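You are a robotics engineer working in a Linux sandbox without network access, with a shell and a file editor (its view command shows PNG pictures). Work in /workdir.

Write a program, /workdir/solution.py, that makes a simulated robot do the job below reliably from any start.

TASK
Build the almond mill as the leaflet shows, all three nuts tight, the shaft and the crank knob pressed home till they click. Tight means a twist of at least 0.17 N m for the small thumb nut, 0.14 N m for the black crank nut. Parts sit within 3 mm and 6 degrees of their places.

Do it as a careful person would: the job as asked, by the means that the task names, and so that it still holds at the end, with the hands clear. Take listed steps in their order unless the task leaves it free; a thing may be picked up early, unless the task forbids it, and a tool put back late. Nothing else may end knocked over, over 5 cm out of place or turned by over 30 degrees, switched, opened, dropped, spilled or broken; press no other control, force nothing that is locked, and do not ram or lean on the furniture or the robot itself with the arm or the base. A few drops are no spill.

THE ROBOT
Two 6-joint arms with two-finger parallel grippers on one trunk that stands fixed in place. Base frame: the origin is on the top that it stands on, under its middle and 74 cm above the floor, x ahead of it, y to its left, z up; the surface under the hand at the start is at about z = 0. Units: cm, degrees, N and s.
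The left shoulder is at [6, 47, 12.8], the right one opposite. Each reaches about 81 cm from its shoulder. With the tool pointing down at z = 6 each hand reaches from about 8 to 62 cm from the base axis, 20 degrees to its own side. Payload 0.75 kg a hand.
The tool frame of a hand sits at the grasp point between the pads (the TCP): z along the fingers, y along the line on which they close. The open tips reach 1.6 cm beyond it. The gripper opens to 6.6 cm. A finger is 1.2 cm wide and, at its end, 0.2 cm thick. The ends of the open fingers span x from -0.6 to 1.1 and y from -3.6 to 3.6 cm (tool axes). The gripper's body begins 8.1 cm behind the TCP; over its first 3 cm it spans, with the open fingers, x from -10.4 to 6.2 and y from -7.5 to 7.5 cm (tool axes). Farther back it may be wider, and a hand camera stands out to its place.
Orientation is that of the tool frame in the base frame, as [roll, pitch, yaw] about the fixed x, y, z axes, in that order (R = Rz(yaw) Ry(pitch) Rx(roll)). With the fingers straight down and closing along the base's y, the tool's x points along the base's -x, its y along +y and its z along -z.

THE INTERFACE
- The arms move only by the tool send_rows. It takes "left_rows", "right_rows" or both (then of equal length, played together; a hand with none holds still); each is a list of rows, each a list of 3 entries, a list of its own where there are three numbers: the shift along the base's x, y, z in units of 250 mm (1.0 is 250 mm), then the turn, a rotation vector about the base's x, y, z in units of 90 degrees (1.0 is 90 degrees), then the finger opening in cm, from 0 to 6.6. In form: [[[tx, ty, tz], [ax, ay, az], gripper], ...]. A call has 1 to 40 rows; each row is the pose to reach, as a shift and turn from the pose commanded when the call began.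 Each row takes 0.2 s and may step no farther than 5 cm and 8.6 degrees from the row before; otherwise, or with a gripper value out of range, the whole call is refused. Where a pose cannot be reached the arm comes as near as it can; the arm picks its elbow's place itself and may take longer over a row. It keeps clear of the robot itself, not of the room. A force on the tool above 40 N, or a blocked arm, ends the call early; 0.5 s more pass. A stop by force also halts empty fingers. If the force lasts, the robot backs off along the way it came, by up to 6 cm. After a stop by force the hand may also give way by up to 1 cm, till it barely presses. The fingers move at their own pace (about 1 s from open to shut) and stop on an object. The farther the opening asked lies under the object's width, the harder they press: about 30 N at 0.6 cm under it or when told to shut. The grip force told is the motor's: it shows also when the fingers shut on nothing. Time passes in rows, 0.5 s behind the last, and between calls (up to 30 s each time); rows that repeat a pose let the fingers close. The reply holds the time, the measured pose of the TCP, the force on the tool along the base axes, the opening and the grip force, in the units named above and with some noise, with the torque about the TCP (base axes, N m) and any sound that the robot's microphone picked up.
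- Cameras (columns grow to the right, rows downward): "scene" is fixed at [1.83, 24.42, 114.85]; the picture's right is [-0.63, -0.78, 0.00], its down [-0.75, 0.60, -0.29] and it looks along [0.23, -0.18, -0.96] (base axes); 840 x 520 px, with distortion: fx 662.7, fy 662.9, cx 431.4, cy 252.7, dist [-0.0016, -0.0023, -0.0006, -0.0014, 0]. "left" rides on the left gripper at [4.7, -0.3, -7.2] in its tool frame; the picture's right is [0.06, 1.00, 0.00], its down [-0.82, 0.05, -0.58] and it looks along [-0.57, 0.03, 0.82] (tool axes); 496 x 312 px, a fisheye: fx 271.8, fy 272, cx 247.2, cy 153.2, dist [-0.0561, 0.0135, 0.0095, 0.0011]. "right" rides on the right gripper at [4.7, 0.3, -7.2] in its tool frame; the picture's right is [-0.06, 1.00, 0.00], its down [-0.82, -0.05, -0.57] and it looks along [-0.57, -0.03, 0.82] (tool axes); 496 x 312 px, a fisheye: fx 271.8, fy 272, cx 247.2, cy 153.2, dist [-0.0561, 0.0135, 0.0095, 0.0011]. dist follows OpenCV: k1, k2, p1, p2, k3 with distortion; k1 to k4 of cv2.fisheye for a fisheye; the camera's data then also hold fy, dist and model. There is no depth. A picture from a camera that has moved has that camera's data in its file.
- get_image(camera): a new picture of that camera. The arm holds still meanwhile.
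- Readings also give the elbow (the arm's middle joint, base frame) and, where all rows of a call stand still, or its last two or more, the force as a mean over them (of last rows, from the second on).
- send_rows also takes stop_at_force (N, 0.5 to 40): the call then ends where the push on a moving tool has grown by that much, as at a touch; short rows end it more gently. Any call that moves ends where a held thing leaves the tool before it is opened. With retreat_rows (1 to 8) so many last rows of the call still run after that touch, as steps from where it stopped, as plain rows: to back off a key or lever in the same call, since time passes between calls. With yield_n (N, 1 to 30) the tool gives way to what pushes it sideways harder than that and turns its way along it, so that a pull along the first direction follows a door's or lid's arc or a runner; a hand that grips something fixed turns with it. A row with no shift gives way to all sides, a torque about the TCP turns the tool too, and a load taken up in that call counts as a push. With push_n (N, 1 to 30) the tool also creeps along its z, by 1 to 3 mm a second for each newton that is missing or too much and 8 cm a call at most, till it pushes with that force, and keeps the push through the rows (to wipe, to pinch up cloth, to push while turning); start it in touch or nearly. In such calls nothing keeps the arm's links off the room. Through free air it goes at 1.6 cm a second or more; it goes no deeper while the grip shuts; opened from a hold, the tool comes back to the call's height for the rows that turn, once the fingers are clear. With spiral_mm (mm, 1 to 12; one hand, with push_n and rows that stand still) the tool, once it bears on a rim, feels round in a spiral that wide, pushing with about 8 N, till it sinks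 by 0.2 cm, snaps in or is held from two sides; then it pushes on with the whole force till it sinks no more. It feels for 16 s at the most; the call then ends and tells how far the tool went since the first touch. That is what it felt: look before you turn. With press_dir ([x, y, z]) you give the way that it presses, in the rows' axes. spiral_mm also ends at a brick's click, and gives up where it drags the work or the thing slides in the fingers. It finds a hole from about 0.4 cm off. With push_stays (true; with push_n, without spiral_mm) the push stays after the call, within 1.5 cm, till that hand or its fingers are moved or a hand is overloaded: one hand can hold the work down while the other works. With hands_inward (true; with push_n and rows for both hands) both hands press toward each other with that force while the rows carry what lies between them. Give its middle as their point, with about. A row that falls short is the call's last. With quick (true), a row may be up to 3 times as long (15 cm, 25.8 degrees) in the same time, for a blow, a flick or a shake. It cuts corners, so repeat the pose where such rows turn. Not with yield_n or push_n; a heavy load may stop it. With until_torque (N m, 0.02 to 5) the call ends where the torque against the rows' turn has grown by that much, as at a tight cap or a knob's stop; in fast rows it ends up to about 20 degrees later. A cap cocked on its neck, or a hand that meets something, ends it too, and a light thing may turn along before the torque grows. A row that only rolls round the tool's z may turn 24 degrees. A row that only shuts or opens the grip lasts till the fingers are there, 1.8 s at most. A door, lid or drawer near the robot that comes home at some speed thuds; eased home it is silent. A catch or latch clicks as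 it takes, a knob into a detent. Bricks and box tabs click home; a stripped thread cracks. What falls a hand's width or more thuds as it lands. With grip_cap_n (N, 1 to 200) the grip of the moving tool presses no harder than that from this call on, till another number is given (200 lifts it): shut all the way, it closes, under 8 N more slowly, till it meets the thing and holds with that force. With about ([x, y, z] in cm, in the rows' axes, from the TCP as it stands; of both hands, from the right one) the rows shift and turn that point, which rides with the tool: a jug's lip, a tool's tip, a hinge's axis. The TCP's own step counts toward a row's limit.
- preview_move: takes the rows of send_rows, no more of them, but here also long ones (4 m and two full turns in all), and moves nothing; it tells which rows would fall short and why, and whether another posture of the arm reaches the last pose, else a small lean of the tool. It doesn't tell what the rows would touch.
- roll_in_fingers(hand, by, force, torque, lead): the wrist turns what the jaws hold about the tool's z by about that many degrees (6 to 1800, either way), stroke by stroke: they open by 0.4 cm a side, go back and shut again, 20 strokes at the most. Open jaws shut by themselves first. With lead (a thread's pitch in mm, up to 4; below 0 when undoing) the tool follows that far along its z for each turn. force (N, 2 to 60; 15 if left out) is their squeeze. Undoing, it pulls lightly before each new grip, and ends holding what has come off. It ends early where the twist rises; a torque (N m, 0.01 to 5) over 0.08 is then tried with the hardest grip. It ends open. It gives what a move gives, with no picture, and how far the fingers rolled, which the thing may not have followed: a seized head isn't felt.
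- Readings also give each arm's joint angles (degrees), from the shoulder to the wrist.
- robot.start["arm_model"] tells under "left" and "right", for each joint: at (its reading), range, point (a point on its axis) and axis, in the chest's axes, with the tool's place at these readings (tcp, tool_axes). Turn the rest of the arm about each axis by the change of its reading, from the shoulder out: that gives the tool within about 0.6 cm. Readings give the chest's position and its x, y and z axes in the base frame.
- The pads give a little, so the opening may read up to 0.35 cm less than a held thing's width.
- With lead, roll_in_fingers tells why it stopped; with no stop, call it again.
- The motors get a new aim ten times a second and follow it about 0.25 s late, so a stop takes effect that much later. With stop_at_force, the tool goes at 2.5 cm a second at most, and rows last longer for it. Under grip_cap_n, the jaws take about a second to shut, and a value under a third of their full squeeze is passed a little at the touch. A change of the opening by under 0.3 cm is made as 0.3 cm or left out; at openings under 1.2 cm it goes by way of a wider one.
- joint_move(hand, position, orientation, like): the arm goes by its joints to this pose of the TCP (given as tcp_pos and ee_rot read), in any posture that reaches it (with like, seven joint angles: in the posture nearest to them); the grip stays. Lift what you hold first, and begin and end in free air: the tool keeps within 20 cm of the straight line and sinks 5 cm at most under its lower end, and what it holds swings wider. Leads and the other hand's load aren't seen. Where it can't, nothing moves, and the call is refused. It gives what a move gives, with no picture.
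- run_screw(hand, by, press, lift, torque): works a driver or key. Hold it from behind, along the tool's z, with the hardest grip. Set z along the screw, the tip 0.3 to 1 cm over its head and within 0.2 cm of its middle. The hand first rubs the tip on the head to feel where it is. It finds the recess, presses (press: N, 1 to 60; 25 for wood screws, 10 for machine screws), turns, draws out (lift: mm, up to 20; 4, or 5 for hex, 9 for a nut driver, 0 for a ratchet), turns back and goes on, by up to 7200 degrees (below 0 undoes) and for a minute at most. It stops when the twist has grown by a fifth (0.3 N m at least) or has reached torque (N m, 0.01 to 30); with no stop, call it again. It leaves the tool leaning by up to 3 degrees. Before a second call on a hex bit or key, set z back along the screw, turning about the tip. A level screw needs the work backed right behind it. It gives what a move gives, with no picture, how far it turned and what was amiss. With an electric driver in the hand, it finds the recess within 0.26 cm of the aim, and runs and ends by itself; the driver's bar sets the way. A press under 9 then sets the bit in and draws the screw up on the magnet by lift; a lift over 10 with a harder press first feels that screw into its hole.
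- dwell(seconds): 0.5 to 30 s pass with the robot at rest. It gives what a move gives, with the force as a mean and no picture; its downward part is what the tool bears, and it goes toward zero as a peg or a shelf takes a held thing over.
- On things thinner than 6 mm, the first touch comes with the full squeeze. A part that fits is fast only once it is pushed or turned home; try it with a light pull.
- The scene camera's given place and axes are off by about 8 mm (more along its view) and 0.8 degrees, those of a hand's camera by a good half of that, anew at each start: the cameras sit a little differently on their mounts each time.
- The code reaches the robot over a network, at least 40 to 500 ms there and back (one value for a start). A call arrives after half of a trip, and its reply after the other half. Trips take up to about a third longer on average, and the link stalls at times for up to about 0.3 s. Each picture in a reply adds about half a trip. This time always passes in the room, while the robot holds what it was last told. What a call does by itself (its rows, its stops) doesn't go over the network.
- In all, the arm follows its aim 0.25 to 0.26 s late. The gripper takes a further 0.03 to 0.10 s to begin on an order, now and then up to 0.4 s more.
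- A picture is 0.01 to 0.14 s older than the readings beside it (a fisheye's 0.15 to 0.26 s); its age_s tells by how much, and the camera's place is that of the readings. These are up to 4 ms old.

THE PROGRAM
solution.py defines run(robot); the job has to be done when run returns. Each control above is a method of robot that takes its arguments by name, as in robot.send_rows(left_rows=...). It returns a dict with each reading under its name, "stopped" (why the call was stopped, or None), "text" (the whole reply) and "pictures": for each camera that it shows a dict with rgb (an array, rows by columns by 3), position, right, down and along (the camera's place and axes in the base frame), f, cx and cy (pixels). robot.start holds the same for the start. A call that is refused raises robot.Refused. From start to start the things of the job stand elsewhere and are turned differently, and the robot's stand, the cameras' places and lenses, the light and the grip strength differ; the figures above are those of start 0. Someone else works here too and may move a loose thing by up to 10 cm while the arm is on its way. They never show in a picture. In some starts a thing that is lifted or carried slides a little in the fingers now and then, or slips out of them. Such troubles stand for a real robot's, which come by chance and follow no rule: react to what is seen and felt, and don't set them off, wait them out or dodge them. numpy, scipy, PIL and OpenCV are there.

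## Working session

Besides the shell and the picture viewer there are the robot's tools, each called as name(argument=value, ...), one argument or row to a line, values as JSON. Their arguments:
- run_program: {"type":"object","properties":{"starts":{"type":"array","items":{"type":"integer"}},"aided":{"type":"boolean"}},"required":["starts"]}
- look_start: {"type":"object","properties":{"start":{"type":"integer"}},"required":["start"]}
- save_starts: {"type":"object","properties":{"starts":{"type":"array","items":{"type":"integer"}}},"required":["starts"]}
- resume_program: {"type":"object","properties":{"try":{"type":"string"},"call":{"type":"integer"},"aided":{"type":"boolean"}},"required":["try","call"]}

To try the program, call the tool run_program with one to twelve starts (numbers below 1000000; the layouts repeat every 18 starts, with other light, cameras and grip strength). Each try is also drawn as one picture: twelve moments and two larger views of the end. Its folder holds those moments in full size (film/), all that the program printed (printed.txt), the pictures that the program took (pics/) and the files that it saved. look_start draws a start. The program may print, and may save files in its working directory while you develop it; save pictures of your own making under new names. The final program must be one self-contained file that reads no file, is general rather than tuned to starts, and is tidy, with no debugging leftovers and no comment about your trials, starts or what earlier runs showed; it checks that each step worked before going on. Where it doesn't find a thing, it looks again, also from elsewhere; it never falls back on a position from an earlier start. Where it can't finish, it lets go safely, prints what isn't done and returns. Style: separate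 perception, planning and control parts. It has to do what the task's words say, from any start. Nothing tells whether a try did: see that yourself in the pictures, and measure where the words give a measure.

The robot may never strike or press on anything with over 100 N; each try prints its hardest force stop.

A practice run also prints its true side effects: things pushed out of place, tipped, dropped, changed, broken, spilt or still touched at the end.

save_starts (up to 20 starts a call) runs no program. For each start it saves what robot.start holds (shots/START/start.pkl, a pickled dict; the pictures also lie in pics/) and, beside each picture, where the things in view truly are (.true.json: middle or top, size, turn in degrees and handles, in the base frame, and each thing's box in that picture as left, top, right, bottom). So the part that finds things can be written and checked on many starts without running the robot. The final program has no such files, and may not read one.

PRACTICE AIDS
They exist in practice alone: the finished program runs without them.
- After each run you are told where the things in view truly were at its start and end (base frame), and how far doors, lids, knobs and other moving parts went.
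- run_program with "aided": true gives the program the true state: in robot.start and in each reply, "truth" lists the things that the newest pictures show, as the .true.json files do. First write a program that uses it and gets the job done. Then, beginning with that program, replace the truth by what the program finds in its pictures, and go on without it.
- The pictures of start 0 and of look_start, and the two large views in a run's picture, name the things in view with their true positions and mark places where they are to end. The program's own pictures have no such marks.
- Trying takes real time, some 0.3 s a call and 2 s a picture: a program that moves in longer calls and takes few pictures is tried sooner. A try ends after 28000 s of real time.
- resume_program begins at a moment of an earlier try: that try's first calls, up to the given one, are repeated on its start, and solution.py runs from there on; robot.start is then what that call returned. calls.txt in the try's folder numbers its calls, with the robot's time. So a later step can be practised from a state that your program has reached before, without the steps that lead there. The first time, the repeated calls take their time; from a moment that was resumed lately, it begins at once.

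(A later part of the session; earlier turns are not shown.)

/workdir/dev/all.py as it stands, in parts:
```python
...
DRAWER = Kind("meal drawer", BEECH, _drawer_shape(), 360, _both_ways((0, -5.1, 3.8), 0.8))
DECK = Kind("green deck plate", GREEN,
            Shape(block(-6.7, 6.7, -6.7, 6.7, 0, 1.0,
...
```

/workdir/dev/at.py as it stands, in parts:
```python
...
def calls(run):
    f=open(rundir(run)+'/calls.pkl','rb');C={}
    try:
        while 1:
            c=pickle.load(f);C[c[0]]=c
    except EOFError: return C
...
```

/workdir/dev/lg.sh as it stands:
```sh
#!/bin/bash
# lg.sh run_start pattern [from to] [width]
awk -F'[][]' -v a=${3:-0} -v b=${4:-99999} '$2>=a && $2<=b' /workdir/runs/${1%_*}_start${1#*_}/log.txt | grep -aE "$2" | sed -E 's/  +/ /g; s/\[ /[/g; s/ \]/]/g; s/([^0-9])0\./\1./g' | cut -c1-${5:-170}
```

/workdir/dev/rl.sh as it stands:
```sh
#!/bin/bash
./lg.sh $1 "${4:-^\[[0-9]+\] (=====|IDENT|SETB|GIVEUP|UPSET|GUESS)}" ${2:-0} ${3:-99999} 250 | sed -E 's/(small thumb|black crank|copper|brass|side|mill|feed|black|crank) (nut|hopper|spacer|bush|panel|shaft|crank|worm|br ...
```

```bash
cd /workdir/dev; P='^\[[0-9]+\] (=====.* att [1-9]|IDENT|SETB|GIVEUP|DROP|GUESS|FAKE|STUCK|REGRIP)'; for s in 71 72 73 74 76 77; do echo "-- $s"; ./rl.sh 037_$s 0 9999 "$P" | sed -E 's/ tilt [-.0-9]+ \(/ (/; s/ 3 0:/ 0:/; s/(GUESSES [a-z]+ [-.0-9]+ [-.0-9]+ [^]]+\]).*\(/\1 (/; s/ spot.*//; s/SETBACK the/SB/; s/green deck plate/deck/' | cut -c1-100; done
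```

```text
-- 71
[84] FAKEMOVE
[94] IDENT mill 0:.44 [34.9 19.0 4.4] tilt 1.1 None
[98] GUESSES mill 31.4 22.1 .89 [35.4 19.0] .47 [35.9 29.6] .30 [36.6 34.4] None
[98] SB mill is not where it stood
[195] DROP meal drawer 2.8
[206] IDENT meal drawer 0:.72 [35.5 55.3 2.1] ([35.5,55.6,2.4] 0)
[642] DROP shaft 7.0
[653] IDENT shaft 0:.46 90:.26 [47.5 6.1 6.0] tilt .6 None
[810] GUESSES worm 12 42 .71 [-8.7 60.2] ([8.3,32.8,1.1] 0)
[816] IDENT worm 0:.57 90:.41 [8.2 32.5 1.0] ([8.3,32.8,1.1] 0)
[830] SB left arm was stopped: stopped in row 5 (left hand): the held thing left the tool; the comma
[839] IDENT worm 0:.34 90:.40 [6.9 31.0 1.] ([6.6,30.9,1.0] 90)
[843] GUESSES worm 8.6 32.0 .67 [16. 11.1] ([6.6,30.9,1.0] 90)
[850] IDENT worm 0:.14 90:.09 [16.9 10.4 1.1] ([6.6,30.9,1.0] 90)
[857] IDENT worm 0:.36 90:.48 [6.4 30.7 .97] ([6.6,30.9,1.0] 90)
[857] = worm att 90>0 left cost 5.2 tilt 45
[885] IDENT worm 0:.55 90:.44 [6.4 30.8 1.1] ([6.6,31.0,1.1] 0)
[957] REGRIP .10000000000000003
[964] DROP hopper 5.8
[975] IDENT hopper 0:.07 66:.17 180:.15 [45.5 -8.1 3.5] ([43.5,-14.6,3.5] 66)
[979] GUESSES hopper 44.1 -13.0 .74 [43.0 -15.1] ([43.5,-14.6,3.5] 66)
[985] IDENT hopper 0:.26 66:.76 180:.29 [43.3 -14.8 3.3] ([43.5,-14.6,3.5] 66)
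[985] = hopper att 66>0 right cost 2.5 tilt 25
[1013] IDENT hopper 0:.73 66:.36 180:.29 [43.1 -15.3 2.2] ([43.4,-15.1,2.4] 0)
[1203] SB crank lost
[1213] IDENT crank 0:.30 90:.21 90:.21 [13.6 -8.4 1.0] ([12.1,-9.8,1.1] 0)
[1217] GUESSES crank 13.9 -3.3 .79 [11.9 -9.9] ([12.1,-9.8,1.1] 0)
[1223] IDENT crank 0:.58 90:.31 90:.30 [12.0 -9.8 1.0] ([12.1,-9.8,1.1] 0)
[1278] DROP spacer .4
[1290] IDENT spacer 0:.72 90:.44 [24.1 3.1 .44] ([24.3,3.4,.4] 0)
[1645] SB nut does not get tight
-- 72
[85] DROP panel 9.2
[96] IDENT panel 0:.72 90:.36 90:.42 [40.5 26.2 3.] ([40.6,26.3,2.9] 0)
[285] DROP deck 1.3
[296] IDENT deck 0:.76 [43.9 48.4 1.2] ([44.1,48.4,1.1] 0)
[739] DROP cone burr 6.3
[750] IDENT cone burr 0:.56 180:.31 108:.36 [42.7 -15.4 1.1] ([42.6,-15.5,1.1] 0)
[964] REGRIP .030000000000000027
[1002] DROP bridge 10.5
[1013] IDENT bridge 0:.72 90:.35 180:.49 [39.7 -25.7 .81] ([39.5,-25.9,.7] 0)
[1232] DROP nut 7.5
[1243] IDENT nut 0:.68 90:.37 180:.42 44:.50 [33.2 24.0 .81] tilt .2 None
-- 73
[101] DROP panel 5.4
[112] IDENT panel 0:.16 90:.41 90:.71 [43.9 27.1 1.5] ([44.0,26.5,1.8] 90)
[118] SB panel lost
[127] IDENT panel 0:.58 90:.41 90:.43 [48.9 27.1 2.7] ([49.0,26.5,2.9] 13)
[166] = panel att 90>90 left cost 5.8 tilt 45
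[196] IDENT panel 0:.37 90:.68 90:.30 [36.0 36. 4.6] ([36.2,35.4,4.7] 90)
[196] = panel att 90>0 left cost 2.9 tilt 45
[228] IDENT panel 0:.70 90:.43 90:.32 [35.9 36.3 2.2] ([36.2,35.8,2.5] 0)
[347] SB nut lost
[356] IDENT nut 0:.06 90:.15 180:.12 43:.14 [6.6 13.6 1.2] ([4.3,11.5,.8] 0)
[360] GUESSES nut 8.0 15.1 .82 [4.3 11.6] ([4.3,11.5,.8] 0)
[366] IDENT nut 0:.65 90:.43 180:.39 43:.51 [4.5 11.5 .82] ([4.3,11.5,.8] 0)
[384] DROP nut 10.8
[395] IDENT nut 0:.59 90:.39 180:.46 43:.43 [33.4 28.2 .63] ([33.5,27.7,.8] 0)
[828] DROP ring burr 9.4
[840] IDENT ring burr 0:.59 90:.30 [20.4 -4.1 1.] ([20.0,-4.5,1.1] 0)
[1099] DROP bush 8.0
[1110] IDENT bush 0:.70 90:.37 180:.38 54:.42 [47.6 11.7 .64] ([47.4,11.0,.8] 0)
[1467] DROP knob 5.0
[1478] IDENT knob 0:.67 90:.31 180:.39 [29.1 49.3 1.7] tilt .3 None
-- 74
[139] DROP panel 9.8
[150] IDENT panel 0:.61 90:.35 90:.37 [47.0 24.9 3.3] ([47.3,24.7,3.2] 35)
[255] STUCK [-.12 -.04 -.06 1.3] ([35.7,15.2,6.5] 42)
[260] SB panel does not go in
[285] SB panel lost
[294] IDENT panel 0:.18 90:.42 90:.71 [46.1 24. 1.9] ([46.5,23.8,1.8] 90)
[294] = panel att 90>90 left cost 6.1 tilt -40
[324] IDENT panel 0:.36 90:.67 90:.31 [13.9 -4.1 4.9] ([14.1,-4.1,4.7] 90)
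[324] = panel att 90>0 right cost 3.3 tilt -45
[355] IDENT panel 0:.69 90:.45 90:.41 [14.1 -4.0 2.8] ([14.1,-4.0,2.5] 0)
[733] DROP nut 7.4
[744] IDENT nut 0:.56 90:.41 180:.40 43:.49 [46.8 10.5 .77] ([47.1,10.3,.8] 0)
[1107] SB worm lost
[1116] IDENT worm 0:.07 90:.17 [30.1 29.7 .99] ([27.2,34.6,1.1] 0)
[1120] GUESSES worm 29.5 28.1 .72 [26.8 34.6] ([27.2,34.6,1.1] 0)
[1126] IDENT worm 0:.52 90:.41 [26.8 34.6 1.1] ([27.2,34.6,1.1] 0)
[1144] DROP worm .0
[1156] IDENT worm 0:.51 90:.45 [26.8 34.6 1.2] ([27.2,34.7,1.1] 0)
[1395] DROP crank 8.6
[1406] IDENT crank 0:.57 90:.31 90:.29 [14.8 -20.0 1.2] ([14.7,-20.0,1.1] 0)
-- 76
[63] DROP panel 8.9
[74] IDENT panel 0:.65 90:.28 90:.47 [39.5 21.6 2.8] ([39.6,21.5,2.9] 0)
[173] SB panel lost
[182] IDENT panel 0:.31 90:.37 90:.34 [41.2 21.6 4.5] ([33.0,18.7,2.0] 94)
[186] GUESSES panel 39.6 21.6 .68 [32.9 18.1] ([33.0,18.7,2.0] 94)
[192] IDENT panel 0:.17 90:.29 90:.47 [32.9 18.7 2.1] ([33.0,18.7,2.0] 94)
[192] = panel att 90>90 left cost 3.7 tilt 45
[205] SB panel lost
[214] IDENT panel 0:.21 90:.33 90:.50 [33.0 18.7 1.2] ([33.0,18.6,2.0] 93)
[214] = panel att 90>90 left cost 8.3 tilt -40
[246] IDENT panel 0:.25 90:.49 90:.79 [40.7 17.9 1.6] ([40.8,17.8,1.8] 90)
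[246] = panel att 90>90 left cost 5.3 tilt 50
[276] IDENT panel 0:.26 90:.67 90:.30 [42.1 13.8 4.7] ([42.1,13.8,4.7] 90)
[276] = panel att 90>0 left cost 3.6 tilt -40
[306] IDENT panel 0:.70 90:.39 90:.36 [28.0 31.8 2.4] ([28.0,31.7,2.5] 0)
[350] SB meal drawer lost
[359] IDENT meal drawer 0:.23 [18.8 20.8 2.3] ([10.3,21.2,2.4] 0)
[363] GUESSES meal drawer 18.4 23.2 .96 [9.4 21.2] .56 [11.4 21.1] .54 [7.2 21.3] ([10.3,21.2,2.4] 0
[370] IDENT meal drawer 0:.78 [10.2 21.2 2.3] ([10.3,21.2,2.4] 0)
[498] DROP deck 7.9
[509] IDENT deck 0:.76 [40.4 36.4 1.0] ([40.4,36.3,1.1] 0)
[942] DROP cone burr 6.2
[953] IDENT cone burr 0:.53 180:.27 108:.32 [40.5 7.4 1.0] ([40.6,7.4,1.1] 0)
[1112] REGRIP .030000000000000027
[1150] DROP bridge 3.8
[1161] IDENT bridge 0:.64 90:.33 180:.50 [15.8 -27.1 .73] ([15.7,-27.1,.7] 0)
[1430] DROP nut 3.6
[1441] IDENT nut 0:.07 90:.15 180:.14 44:.15 [13.4 14.3 1.4] ([16.6,15.0,.8] 180)
[1445] GUESSES nut 11.0 12.1 .90 [16.5 15.0] ([16.6,15.0,.8] 180)
[1451] IDENT nut 0:.56 90:.39 180:.68 44:.41 [16.5 15.0 .89] ([16.6,15.0,.8] 180)
[1451] = nut att 180>90 left cost 3.5 tilt -40
[1479] IDENT nut 0:.37 90:.65 180:.35 44:.43 [16.7 14.8 1.4] ([16.8,14.7,1.4] 90)
[1479] = nut att 90>90 left cost 1.5 tilt 15
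[1507] IDENT nut 0:.32 90:.66 180:.38 44:.41 [25.9 22.0 1.4] tilt 89.5 None
[1507] = nut att 90>0 left cost 3.5 tilt -45
[1537] IDENT nut 0:.69 90:.36 180:.40 44:.48 [25.9 21.7 .73] ([26.0,21.7,.8] 0)
-- 77
[126] DROP panel 8.6
[137] IDENT panel 0:.43 90:.32 90:.36 [48.2 26.8 3.6] ([49.0,26.5,2.9] 13)
[141] GUESSES panel 44.7 25.0 .75 [49.6 26.3] ([47.7,26.6,3.9] 0)
[151] SETBACK something is in the hand's way
[204] SB panel lost
[213] IDENT panel 0:.32 90:.34 90:.75 [45.5 26.9 1.7] ([45.5,27.1,1.8] 90)
[213] = panel att 90>90 left cost 4.9 tilt 45
[243] IDENT panel 0:.29 90:.72 90:.24 [44.1 35.9 4.6] ([44.0,36.2,4.7] 90)
[243] = panel att 90>0 left cost 3.5 tilt 50
[275] IDENT panel 0:.62 90:.44 90:.38 [13.9 19.8 2.5] ([13.9,20.0,2.5] 0)
[428] DROP nut 3.7
[439] IDENT nut 0:.59 90:.40 180:.45 43:.46 [19.6 46. .73] ([19.6,46.2,.8] 0)
[920] SB cone burr lost
[929] IDENT cone burr 0:.04 180:.10 108:.11 [44.4 10.7 1.1] ([48.7,19.8,1.1] 0)
[933] GUESSES cone burr 46.2 10.0 .80 [48.7 19.5] .63 [47.8 19.5] .57 [48.8 19.6] .56 [34.6 23.6] ([
[939] IDENT cone burr 0:.58 180:.28 108:.32 [48.7 19.6 1.0] ([48.7,19.8,1.1] 0)
[1000] DROP ring burr 8.8
[1012] IDENT ring burr 0:.58 90:.31 [22.6 -5.2 1.1] ([22.6,-5.2,1.1] 0)
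[1255] DROP bush 8.7
[1266] IDENT bush 0:.69 90:.44 180:.40 54:.48 [17.9 14.2 .74] ([17.9,14.4,.8] 0)
[1735] DROP knob 1.4
[1746] IDENT knob 0:.22 90:.54 180:.33 [37.7 36.1 1.3] tilt 89.5 None
[1746] = knob att 90>0 left cost 3.2 tilt -45
[1775] IDENT knob 0:.71 90:.30 180:.38 [37.7 36.1 1.8] tilt .2 None
```

```bash
cd /workdir/dev; ./lg.sh 037_71 'TAP|BOTTOM|RIM|SCREW|tighten|screw|SETB|HELD' 1330 1720 100 | awk '{ if ($2=="screw") { printf "%s:%s ", $4, $6; s=1 } else { if (s) print ""; s=0; print } }' | cut -c1-900
```

```text
[1342] HELD black crank nut w 2.68 sup [.79 .78 .79] took 0 same [-. -. .] slid .01 swung 1.7 [35.45
[1346] RIM .08 [.09 .52 .04 1.24] 3.931523846063005
[1349] TAP True h -.32 [-.04 .02 .09] bear 3.1
[1349] BOTTOM [-.04 .02 .09 .84]
-98:.10 -43:.16 
[1363] tighten aim -150.0 lag .32 Tz .10 [.02 -.12 -.01] 2.63
[1364] tighten aim -147.0 lag .38 Tz .12 [.01 -.11 -.01] 2.63
[1365] tighten aim -144.0 lag .39 Tz .07 [-. -.11 -.01] 2.63
[1366] tighten aim -140.0 lag .41 Tz .08 [-.02 -.12 -.01] 2.63
[1367] tighten aim -136.0 lag .22 Tz .10 [-.03 -.12 -.01] 2.63
[1368] tighten aim -131.0 lag .13 Tz .08 [-.04 -.12 -.01] 2.63
[1369] tighten aim -126.0 lag .72 Tz .09 [-.06 -.14 -.02] 2.63
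[1370] tighten aim -120.0 lag .38 Tz .09 [-.07 -.14 -.03] 2.63
-98:.11 -43:.07 12:.10 67:.09 122:.10 133:.07 -98:.09 -43:.10 12:.12 67:.09 122:.09 133:.10 -135:.09 -117:.07 -99:.11 -81:.09 -63:.09 -45:.09 -27:.09 -9:.10 9:.09 27:.10 45:.09 63:.09 81:.12 99:.03 117:.10 133:.11 -135:.09 -117:.09 -99:.11 -81:.11 -63:.07 -45:.14 -27:.10 -9:.05 9:.12 27:.13 45:.14 63:.07 81:.12 99:.09 117:.09 133:.09 -135:.08 -117:.09 -99:.12 -81:.09 -63:.09 -45:.10 -27:.09 -9:.08 9:.08 27:.07 45:.11 63:.09 81:.09 99:.08 117:.13 133:.13 -135:.07 -117:.12 -99:.12 -81:.10 -63:.08 -45:.15 -27:.10 -9:.05 9:.06 27:.13 45:.10 63:.07 81:.11 99:.06 117:.09 133:.09 -135:.12 -117:.06 -99:.12 -81:.08 -63:.10 -45:.08 -27:.10 -9:.08 9:.09 27:.09 45:.12 63:.12 81:.12 99:.08 117:.11 133:.10 -135:.09 -117:.10 -99:.07 -81:.14 -63:.06 -45:.30 
[1507] tighten aim -150.0 lag .50 Tz .10 [-.02 .03 .01] 2.68
[1508] tighten aim -147.0 lag .60 Tz .13 [-.02 .03 .01] 2.68
[1509] tighten aim -144.0 lag .50 Tz .06 [-.03 .04 .01] 2.68
[1510] tighten aim -140.0 lag .48 Tz .12 [-.02 .05 .02] 2.68
[1511] tighten aim -136.0 lag .38 Tz .14 [-.03 .05 .02] 2.68
[1512] tighten aim -131.0 lag .28 Tz .13 [-.02 .05 .03] 2.66
[1513] tighten aim -126.0 lag .93 Tz .15 [-.03 .01 .03] 2.63
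[1514] tighten aim -120.0 lag .40 Tz .15 [-.04 . .03] 2.61
-135:.15 -117:.10 
[1527] tighten aim -150.2 lag .17 Tz .13 [.04 -.14 .15] 2.63
[1528] tighten aim -147.2 lag .46 Tz .18 [.04 -.13 .15] 2.63
[1529] tighten aim -144.2 lag .37 Tz .14 [.03 -.13 .15] 2.63
[1530] tighten aim -140.2 lag .94 Tz .27 [.01 -.08 .16] 2.61
[1531] tighten aim -136.2 lag .56 Tz .17 [-.01 -.08 .16] 2.61
[1532] tighten aim -131.2 lag .85 Tz .20 [-.03 -.05 .17] 2.63
[1533] tighten aim -126.2 lag .46 Tz .18 [-.04 -.05 .17] 2.63
[1534] tighten aim -120.2 lag .83 Tz .24 [-.03 -.03 .16] 2.63
-135:.14 
[1544] tighten aim -150.0 lag .48 Tz .15 [.02 -.08 .27] 2.61
[1545] tighten aim -147.0 lag .58 Tz .14 [.02 -.08 .27] 2.61
[1546] tighten aim -144.0 lag .39 Tz .12 [.01 -.08 .27] 2.63
[1547] tighten aim -140.0 lag .49 Tz .17 [.01 -.09 .27] 2.63
[1548] tighten aim -136.0 lag .57 Tz .10 [-. -.1 .27] 2.63
[1549] tighten aim -131.0 lag .60 Tz .20 [-.01 -.12 .27] 2.63
[1550] tighten aim -126.0 lag .50 Tz .27 [-.04 -.14 .27] 2.63
[1551] tighten aim -120.0 lag .62 Tz .29 [-.07 -.23 .26] 2.65
-135:.07 -117:.23 
[1562] tighten aim -150.0 lag .45 Tz .13 [.02 -.11 .31] 2.63
[1563] tighten aim -147.0 lag .41 Tz .13 [.02 -.11 .31] 2.63
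[1564] tighten aim -144.0 lag .61 Tz .12 [.02 -.11 .31] 2.63
[1565] tighten aim -140.0 lag .62 Tz .17 [.01 -.12 .31] 2.63
[1566] tighten aim -136.0 lag .74 Tz .12 [-. -.13 .31] 2.63
[1567] tighten aim -131.0 lag .70 Tz .22 [-.01 -.17 .33] 2.65
[1568] tighten aim -126.0 lag .62 Tz .20 [-.03 -.22 .33] 2.65
[1569] tighten aim -120.0 lag .53 Tz .13 [-.1 -.31 .3] 2.59
-135:.15 -117:.09 -99:.05 
[1582] tighten aim -150.2 lag .30 Tz .15 [.01 -.05 .33] 2.65
[1583] tighten aim -147.2 lag .43 Tz .15 [-. -.06 .32] 2.65
[1584] tighten aim -144.2 lag .54 Tz .16 [-. -.07 .33] 2.66
[1585] tighten aim -140.2 lag .42 Tz .15 [-.01 -.09 .33] 2.66
[1586] tighten aim -136.2 lag .61 Tz .25 [.01 -.15 .34] 2.66
[1587] tighten aim -131.2 lag .74 Tz .14 [-.02 -.2 .34] 2.65
[1588] tighten aim -126.2 lag .44 Tz .22 [-.07 -.3 .32] 2.61
[1589] tighten aim -120.2 lag .92 Tz .27 [-.12 -.43 .32] 2.57
-135:.11 -117:.16 
[1602] tighten aim -150.2 lag .40 Tz .11 [-. -.03 .24] 2.68
[1603] tighten aim -147.2 lag .47 Tz .14 [-.01 . .25] 2.68
[1604] tighten aim -144.2 lag .36 Tz .14 [-.03 .03 .25] 2.68
[1605] tighten aim -140.2 lag .39 Tz .10 [-.04 .06 .24] 2.66
[1606] tighten aim -136.2 lag .08 Tz .10 [-.03 .01 .25] 2.63
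[1607] tighten aim -131.2 lag .57 Tz .18 [-.02 .06 .24] 2.63
[1608] tighten aim -126.2 lag .20 Tz .12 [-.02 .03 .25] 2.61
[1609] tighten aim -120.2 lag 1.01 Tz .24 [-.01 .06 .25] 2.63
-135:.11 -117:.01 
[1621] tighten aim -150.2 lag .63 Tz .12 [-. -.07 .35] 2.61
[1622] tighten aim -147.2 lag .42 Tz .11 [-. -.06 .34] 2.61
[1623] tighten aim -144.2 lag .31 Tz .10 [-.01 -.04 .34] 2.61
[1624] tighten aim -140.2 lag .50 Tz .14 [-.01 -.03 .34] 2.63
[1625] tighten aim -136.2 lag .70 Tz .12 [-.02 -.02 .34] 2.63
[1626] tighten aim -131.2 lag .39 Tz .13 [-.01 -.02 .34] 2.63
[1627] tighten aim -126.2 lag .66 Tz .20 [-.02 -.03 .35] 2.63
[1628] tighten aim -120.2 lag .45 Tz .30 [-.05 -.09 .35] 2.65
-135:.06 
[1638] tighten aim -150.0 lag .54 Tz .10 [.04 -.07 .4] 2.63
[1639] tighten aim -147.0 lag .50 Tz .10 [.04 -.07 .4] 2.63
[1640] tighten aim -144.0 lag .50 Tz .13 [.04 -.07 .4] 2.63
[1641] tighten aim -140.0 lag .61 Tz .18 [.03 -.07 .4] 2.63
[1642] tighten aim -136.0 lag .74 Tz .19 [.02 -.09 .4] 2.63
[1643] tighten aim -131.0 lag .54 Tz .27 [-.01 -.16 .4] 2.63
[1644] tighten aim -126.0 lag .66 Tz .28 [-.03 -.21 .41] 2.65
[1645] tighten aim -120.0 lag .02 Tz .07 [-.11 -.29 .4] 2.59
[1645] SCREW False (np.float64(-153.0), np.float64(153.0))
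[1645] SETBACK the black crank nut does not get tight
-98:.11 
[1669] tighten aim -150.2 lag .57 Tz .15 [-. -.02 -.04] 2.68
[1670] tighten aim -147.2 lag .53 Tz .18 [-. -.03 -.04] 2.68
[1671] tighten aim -144.2 lag .43 Tz .20 [.01 -.04 -.04] 2.68
[1672] tighten aim -140.2 lag .56 Tz .21 [-. -.05 -.02] 2.68
[1673] tighten aim -136.2 lag .62 Tz .17 [-.01 -.05 -.02] 2.68
[1674] tighten aim -131.2 lag .44 Tz .16 [-.02 -.06 -.01] 2.68
[1675] tighten aim -126.2 lag .59 Tz .14 [-.02 -.06 -.01] 2.68
[1676] tighten aim -120.2 lag .03 Tz .11 [-.03 -.14 .02] 2.63
-98:.10 
[1687] tighten aim -150.0 lag .31 Tz .10 [-.03 -.03 -.08] 2.68
[1688] tighten aim -147.0 lag .21 Tz .10 [-.03 -.03 -.08] 2.66
[1689] tighten aim -144.0 lag .32 Tz .11 [-.04 -.04 -.08] 2.65
[1690] tighten aim -140.0 lag .12 Tz .10 [-.04 -.08 -.08] 2.63
[1691] tighten aim -136.0 lag .37 Tz .14 [-.02 -.1 -.1] 2.63
[1692] tighten aim -131.0 lag .38 Tz .16 [-.03 -.1 -.09] 2.61
[1693] tighten aim -126.0 lag .48 Tz .13 [-.03 -.1 -.09] 2.61
[1694] tighten aim -120.0 lag .57 Tz .16 [-.03 -.08 -.07] 2.63
-98:.11 
[1705] tighten aim -150.2 lag .33 Tz .16 [.02 . .07] 2.61
[1706] tighten aim -147.2 lag .47 Tz .21 [.01 .02 .07] 2.61
[1707] tighten aim -144.2 lag .47 Tz .17 [.02 .01 .07] 2.61
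[1708] tighten aim -140.2 lag .45 Tz .19 [-.01 .06 .07] 2.63
[1709] tighten aim -136.2 lag .75 Tz .22 [-. .05 .07] 2.63
[1710] tighten aim -131.2 lag .93 Tz .32 [-.01 .03 .07] 2.65
[1712] SCREW True (np.float64(-153.0), np.float64(153.0))
```

```bash
cd /workdir/dev; for d in ../runs/037_* ../runs/034_*; do echo -n "${d##*/}: "; grep -aE "^\[[0-9]+\] (  tighten|SCREW)" $d/log.txt | awk '{ if ($2=="SCREW") {printf "n%d [%s] | ", n, substr(s,length(s)-15); n=0; s=""} else {n++; s=s" "substr($8,2)} }'; echo; done
```

```text
037_start70: 
037_start71: n6 [ .13 .33 .33 .38] | n6 [ .23 .31 .32 .39] | n72 [ .19 .27 .28 .07] | n22 [ .17 .19 .22 .32] | 
037_start72: n5 [ .28 .32 .31 .38] | n3 [ .32 .35 .37] | n24 [ .23 .30 .28 .39] | 
037_start73: n7 [ .25 .31 .34 .38] | n5 [ .30 .34 .35 .41] | n12 [ .28 .27 .26 .37] | 
037_start74: n8 [ .23 .19 .24 .41] | n21 [ .12 .18 .32 .39] | n56 [ .18 .17 .24 .32] | 
037_start75: n2 [ .31 .38] | n7 [ .24 .33 .35 .46] | 
037_start76: n12 [ .28 .23 .30 .36] | n4 [ .26 .20 .19 .42] | n68 [ .26 .20 .16 .32] | 
037_start77: n14 [ .24 .25 .24 .36] | n22 [ .22 .27 .29 .36] | n64 [ .30 .28 .23 .35] | 
034_start39: n1 [ .40] | n15 [ .17 .23 .35 .38] | n63 [ .23 .24 .25 .41] | 
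034_start42: n23 [ .19 .27 .35 .36] | n54 [ .22 .24 .28 .37] | n39 [ .25 .21 .30 .33] | 
034_start43: n22 [ .21 .10 .21 .37] | n36 [ .33 .33 .34 .36] | 
034_start44: n3 [ .22 .30 .36] | n12 [ .22 .25 .31 .38] | n5 [ .26 .23 .20 .34] | 
034_start48: n5 [ .25 .31 .32 .41] | n1 [ .37] | n24 [ .13 .23 .17 .32] | 
034_start50: n1 [ .37] | n12 [ .27 .30 .30 .39] | 
034_start51: n3 [ .27 .31 .37] | n8 [ .05 .04 .10 .06] | n0 [] | n0 [] | n24 [ .09 .07 .08 .03] | 
034_start52: n20 [ .29 .30 .20 .41] | n7 [ .16 .20 .34 .42] | 
```

```bash
cd /workdir/dev; for s in 71 72 73 74 76 77; do echo -n "$s: "; ./lg.sh 037_$s 'CRANK sup' | awk '{printf "%s ", $7}'; echo; done; cat tr.py; python3 - <<'E'
import pickle
f=open('/workdir/runs/037_start76/calls.pkl','rb')
c=pickle.load(f);print(c[3].keys())
E
```

```text
71: -21.0 -.1 -1.1 
72: -23.0 .3 .0 
73: -14.9 -.7 -1.1 
74: -26.6 -.6 .6 
76: -28.0 -.2 .7 
77: -27.7 .1 1.0 
import sys,glob,pickle
run,a=sys.argv[1],int(sys.argv[2]); names=sys.argv[3].split(',')
d='/workdir/runs/%s_start%s/'%tuple(run.split('_'))
ns=sorted(int(f.split('/v')[-1][:-4]) for f in glob.glob(d+'v*.pkl'))
last=None
for n in ns:
    if n<a: continue
    T=pickle.load(open(d+'v%d.pkl'%n,'rb'))[-1]
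    s=' | '.join('%s %s y%s t%s'%(t['name'].split()[-1],t['centre'],t['yaw'],t['tilt']) for k in names for t in T if k in t['name'])
    if s!=last: print(n,s)
    last=s
dict_keys(['stopped', 'text', 'time_s', 'left_tcp_pos', 'left_ee_rot', 'left_wrist_force', 'left_ft_torque', 'left_gripper_width', 'left_grip_force', 'left_joint angles', 'left_elbow', 'right_tcp_pos', 'right_ee_rot', 'right_wrist_force', 'right_ft_torque', 'right_gripper_width', 'right_grip_force', 'right_joint angles', 'right_elbow', "right joints allow a turn about the tool's z of", 'chest position', 'chest axes'])
```

```bash
cd /workdir/dev; python3 tr.py 037_71 1300 'shaft,mill crank,crank nut,spacer' | sed -E 's/\[[-0-9.]+, [-0-9.]+, /[/g' | cut -c1-150 | head -12; python3 tr.py 037_77 1400 'mill shaft,mill crank,crank nut,spacer' | sed -E 's/\[[-0-9.]+, [-0-9.]+, /[/g' | head; python3 tr.py 037_72 1240 'mill shaft,mill crank,crank nut,spacer' | sed -E 's/\[[-0-9.]+, [-0-9.]+, /[/g' | head
```

```text
1302 crank [16.1] y-2.0 t5 | spacer [0.4] y-54.0 t0
1306 crank [16.1] y-2.0 t5 | spacer [0.4] y-53.0 t2
1309 crank [16.1] y-2.0 t5 | spacer [21.3] y-40.0 t1
1321 crank [16.1] y-2.0 t5 | spacer [16.9] y-40.0 t5
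1650 crank [16.2] y-20.0 t2 | spacer [16.8] y-80.0 t2
1715 crank [16.2] y-22.0 t2 | spacer [16.8] y-86.0 t2
1728 crank [16.2] y-2.0 t2 | spacer [16.8] y-72.0 t2
1761 crank [16.2] y-3.0 t2 | spacer [16.8] y-72.0 t2
1773 crank [16.2] y-3.0 t2 | spacer [16.8] y-72.0 t2
1401 crank [16.1] y-95.0 t5 | spacer [16.9] y-119.0 t5
1702 crank [16.2] y-123.0 t2 | spacer [16.8] y-163.0 t2
1715 crank [16.2] y-95.0 t2 | spacer [16.8] y-154.0 t2
1812 crank [16.2] y-94.0 t2 | spacer [16.8] y-153.0 t2
1241 crank [16.1] y-81.0 t5 | spacer [16.9] y74.0 t5
1243 shaft [12.7] y-112.0 t0 | crank [16.1] y-81.0 t5 | spacer [16.9] y74.0 t5
1245 crank [16.1] y-81.0 t5 | spacer [16.9] y74.0 t5
1249 shaft [12.7] y-112.0 t0 | crank [16.1] y-81.0 t5 | spacer [16.9] y74.0 t5
1262 crank [16.1] y-81.0 t5 | spacer [16.9] y74.0 t5
1462 crank [16.2] y-104.0 t2 | spacer [16.8] y43.0 t2
1475 crank [16.2] y-81.0 t2 | spacer [16.8] y65.0 t2
1489 shaft [12.7] y115.0 t0 | crank [16.2] y-81.0 t2 | spacer [16.8] y65.0 t2
1496 crank [16.2] y-81.0 t2 | spacer [16.8] y65.0 t2
1511 crank [16.2] y-81.0 t2 | spacer [16.8] y66.0 t2
```

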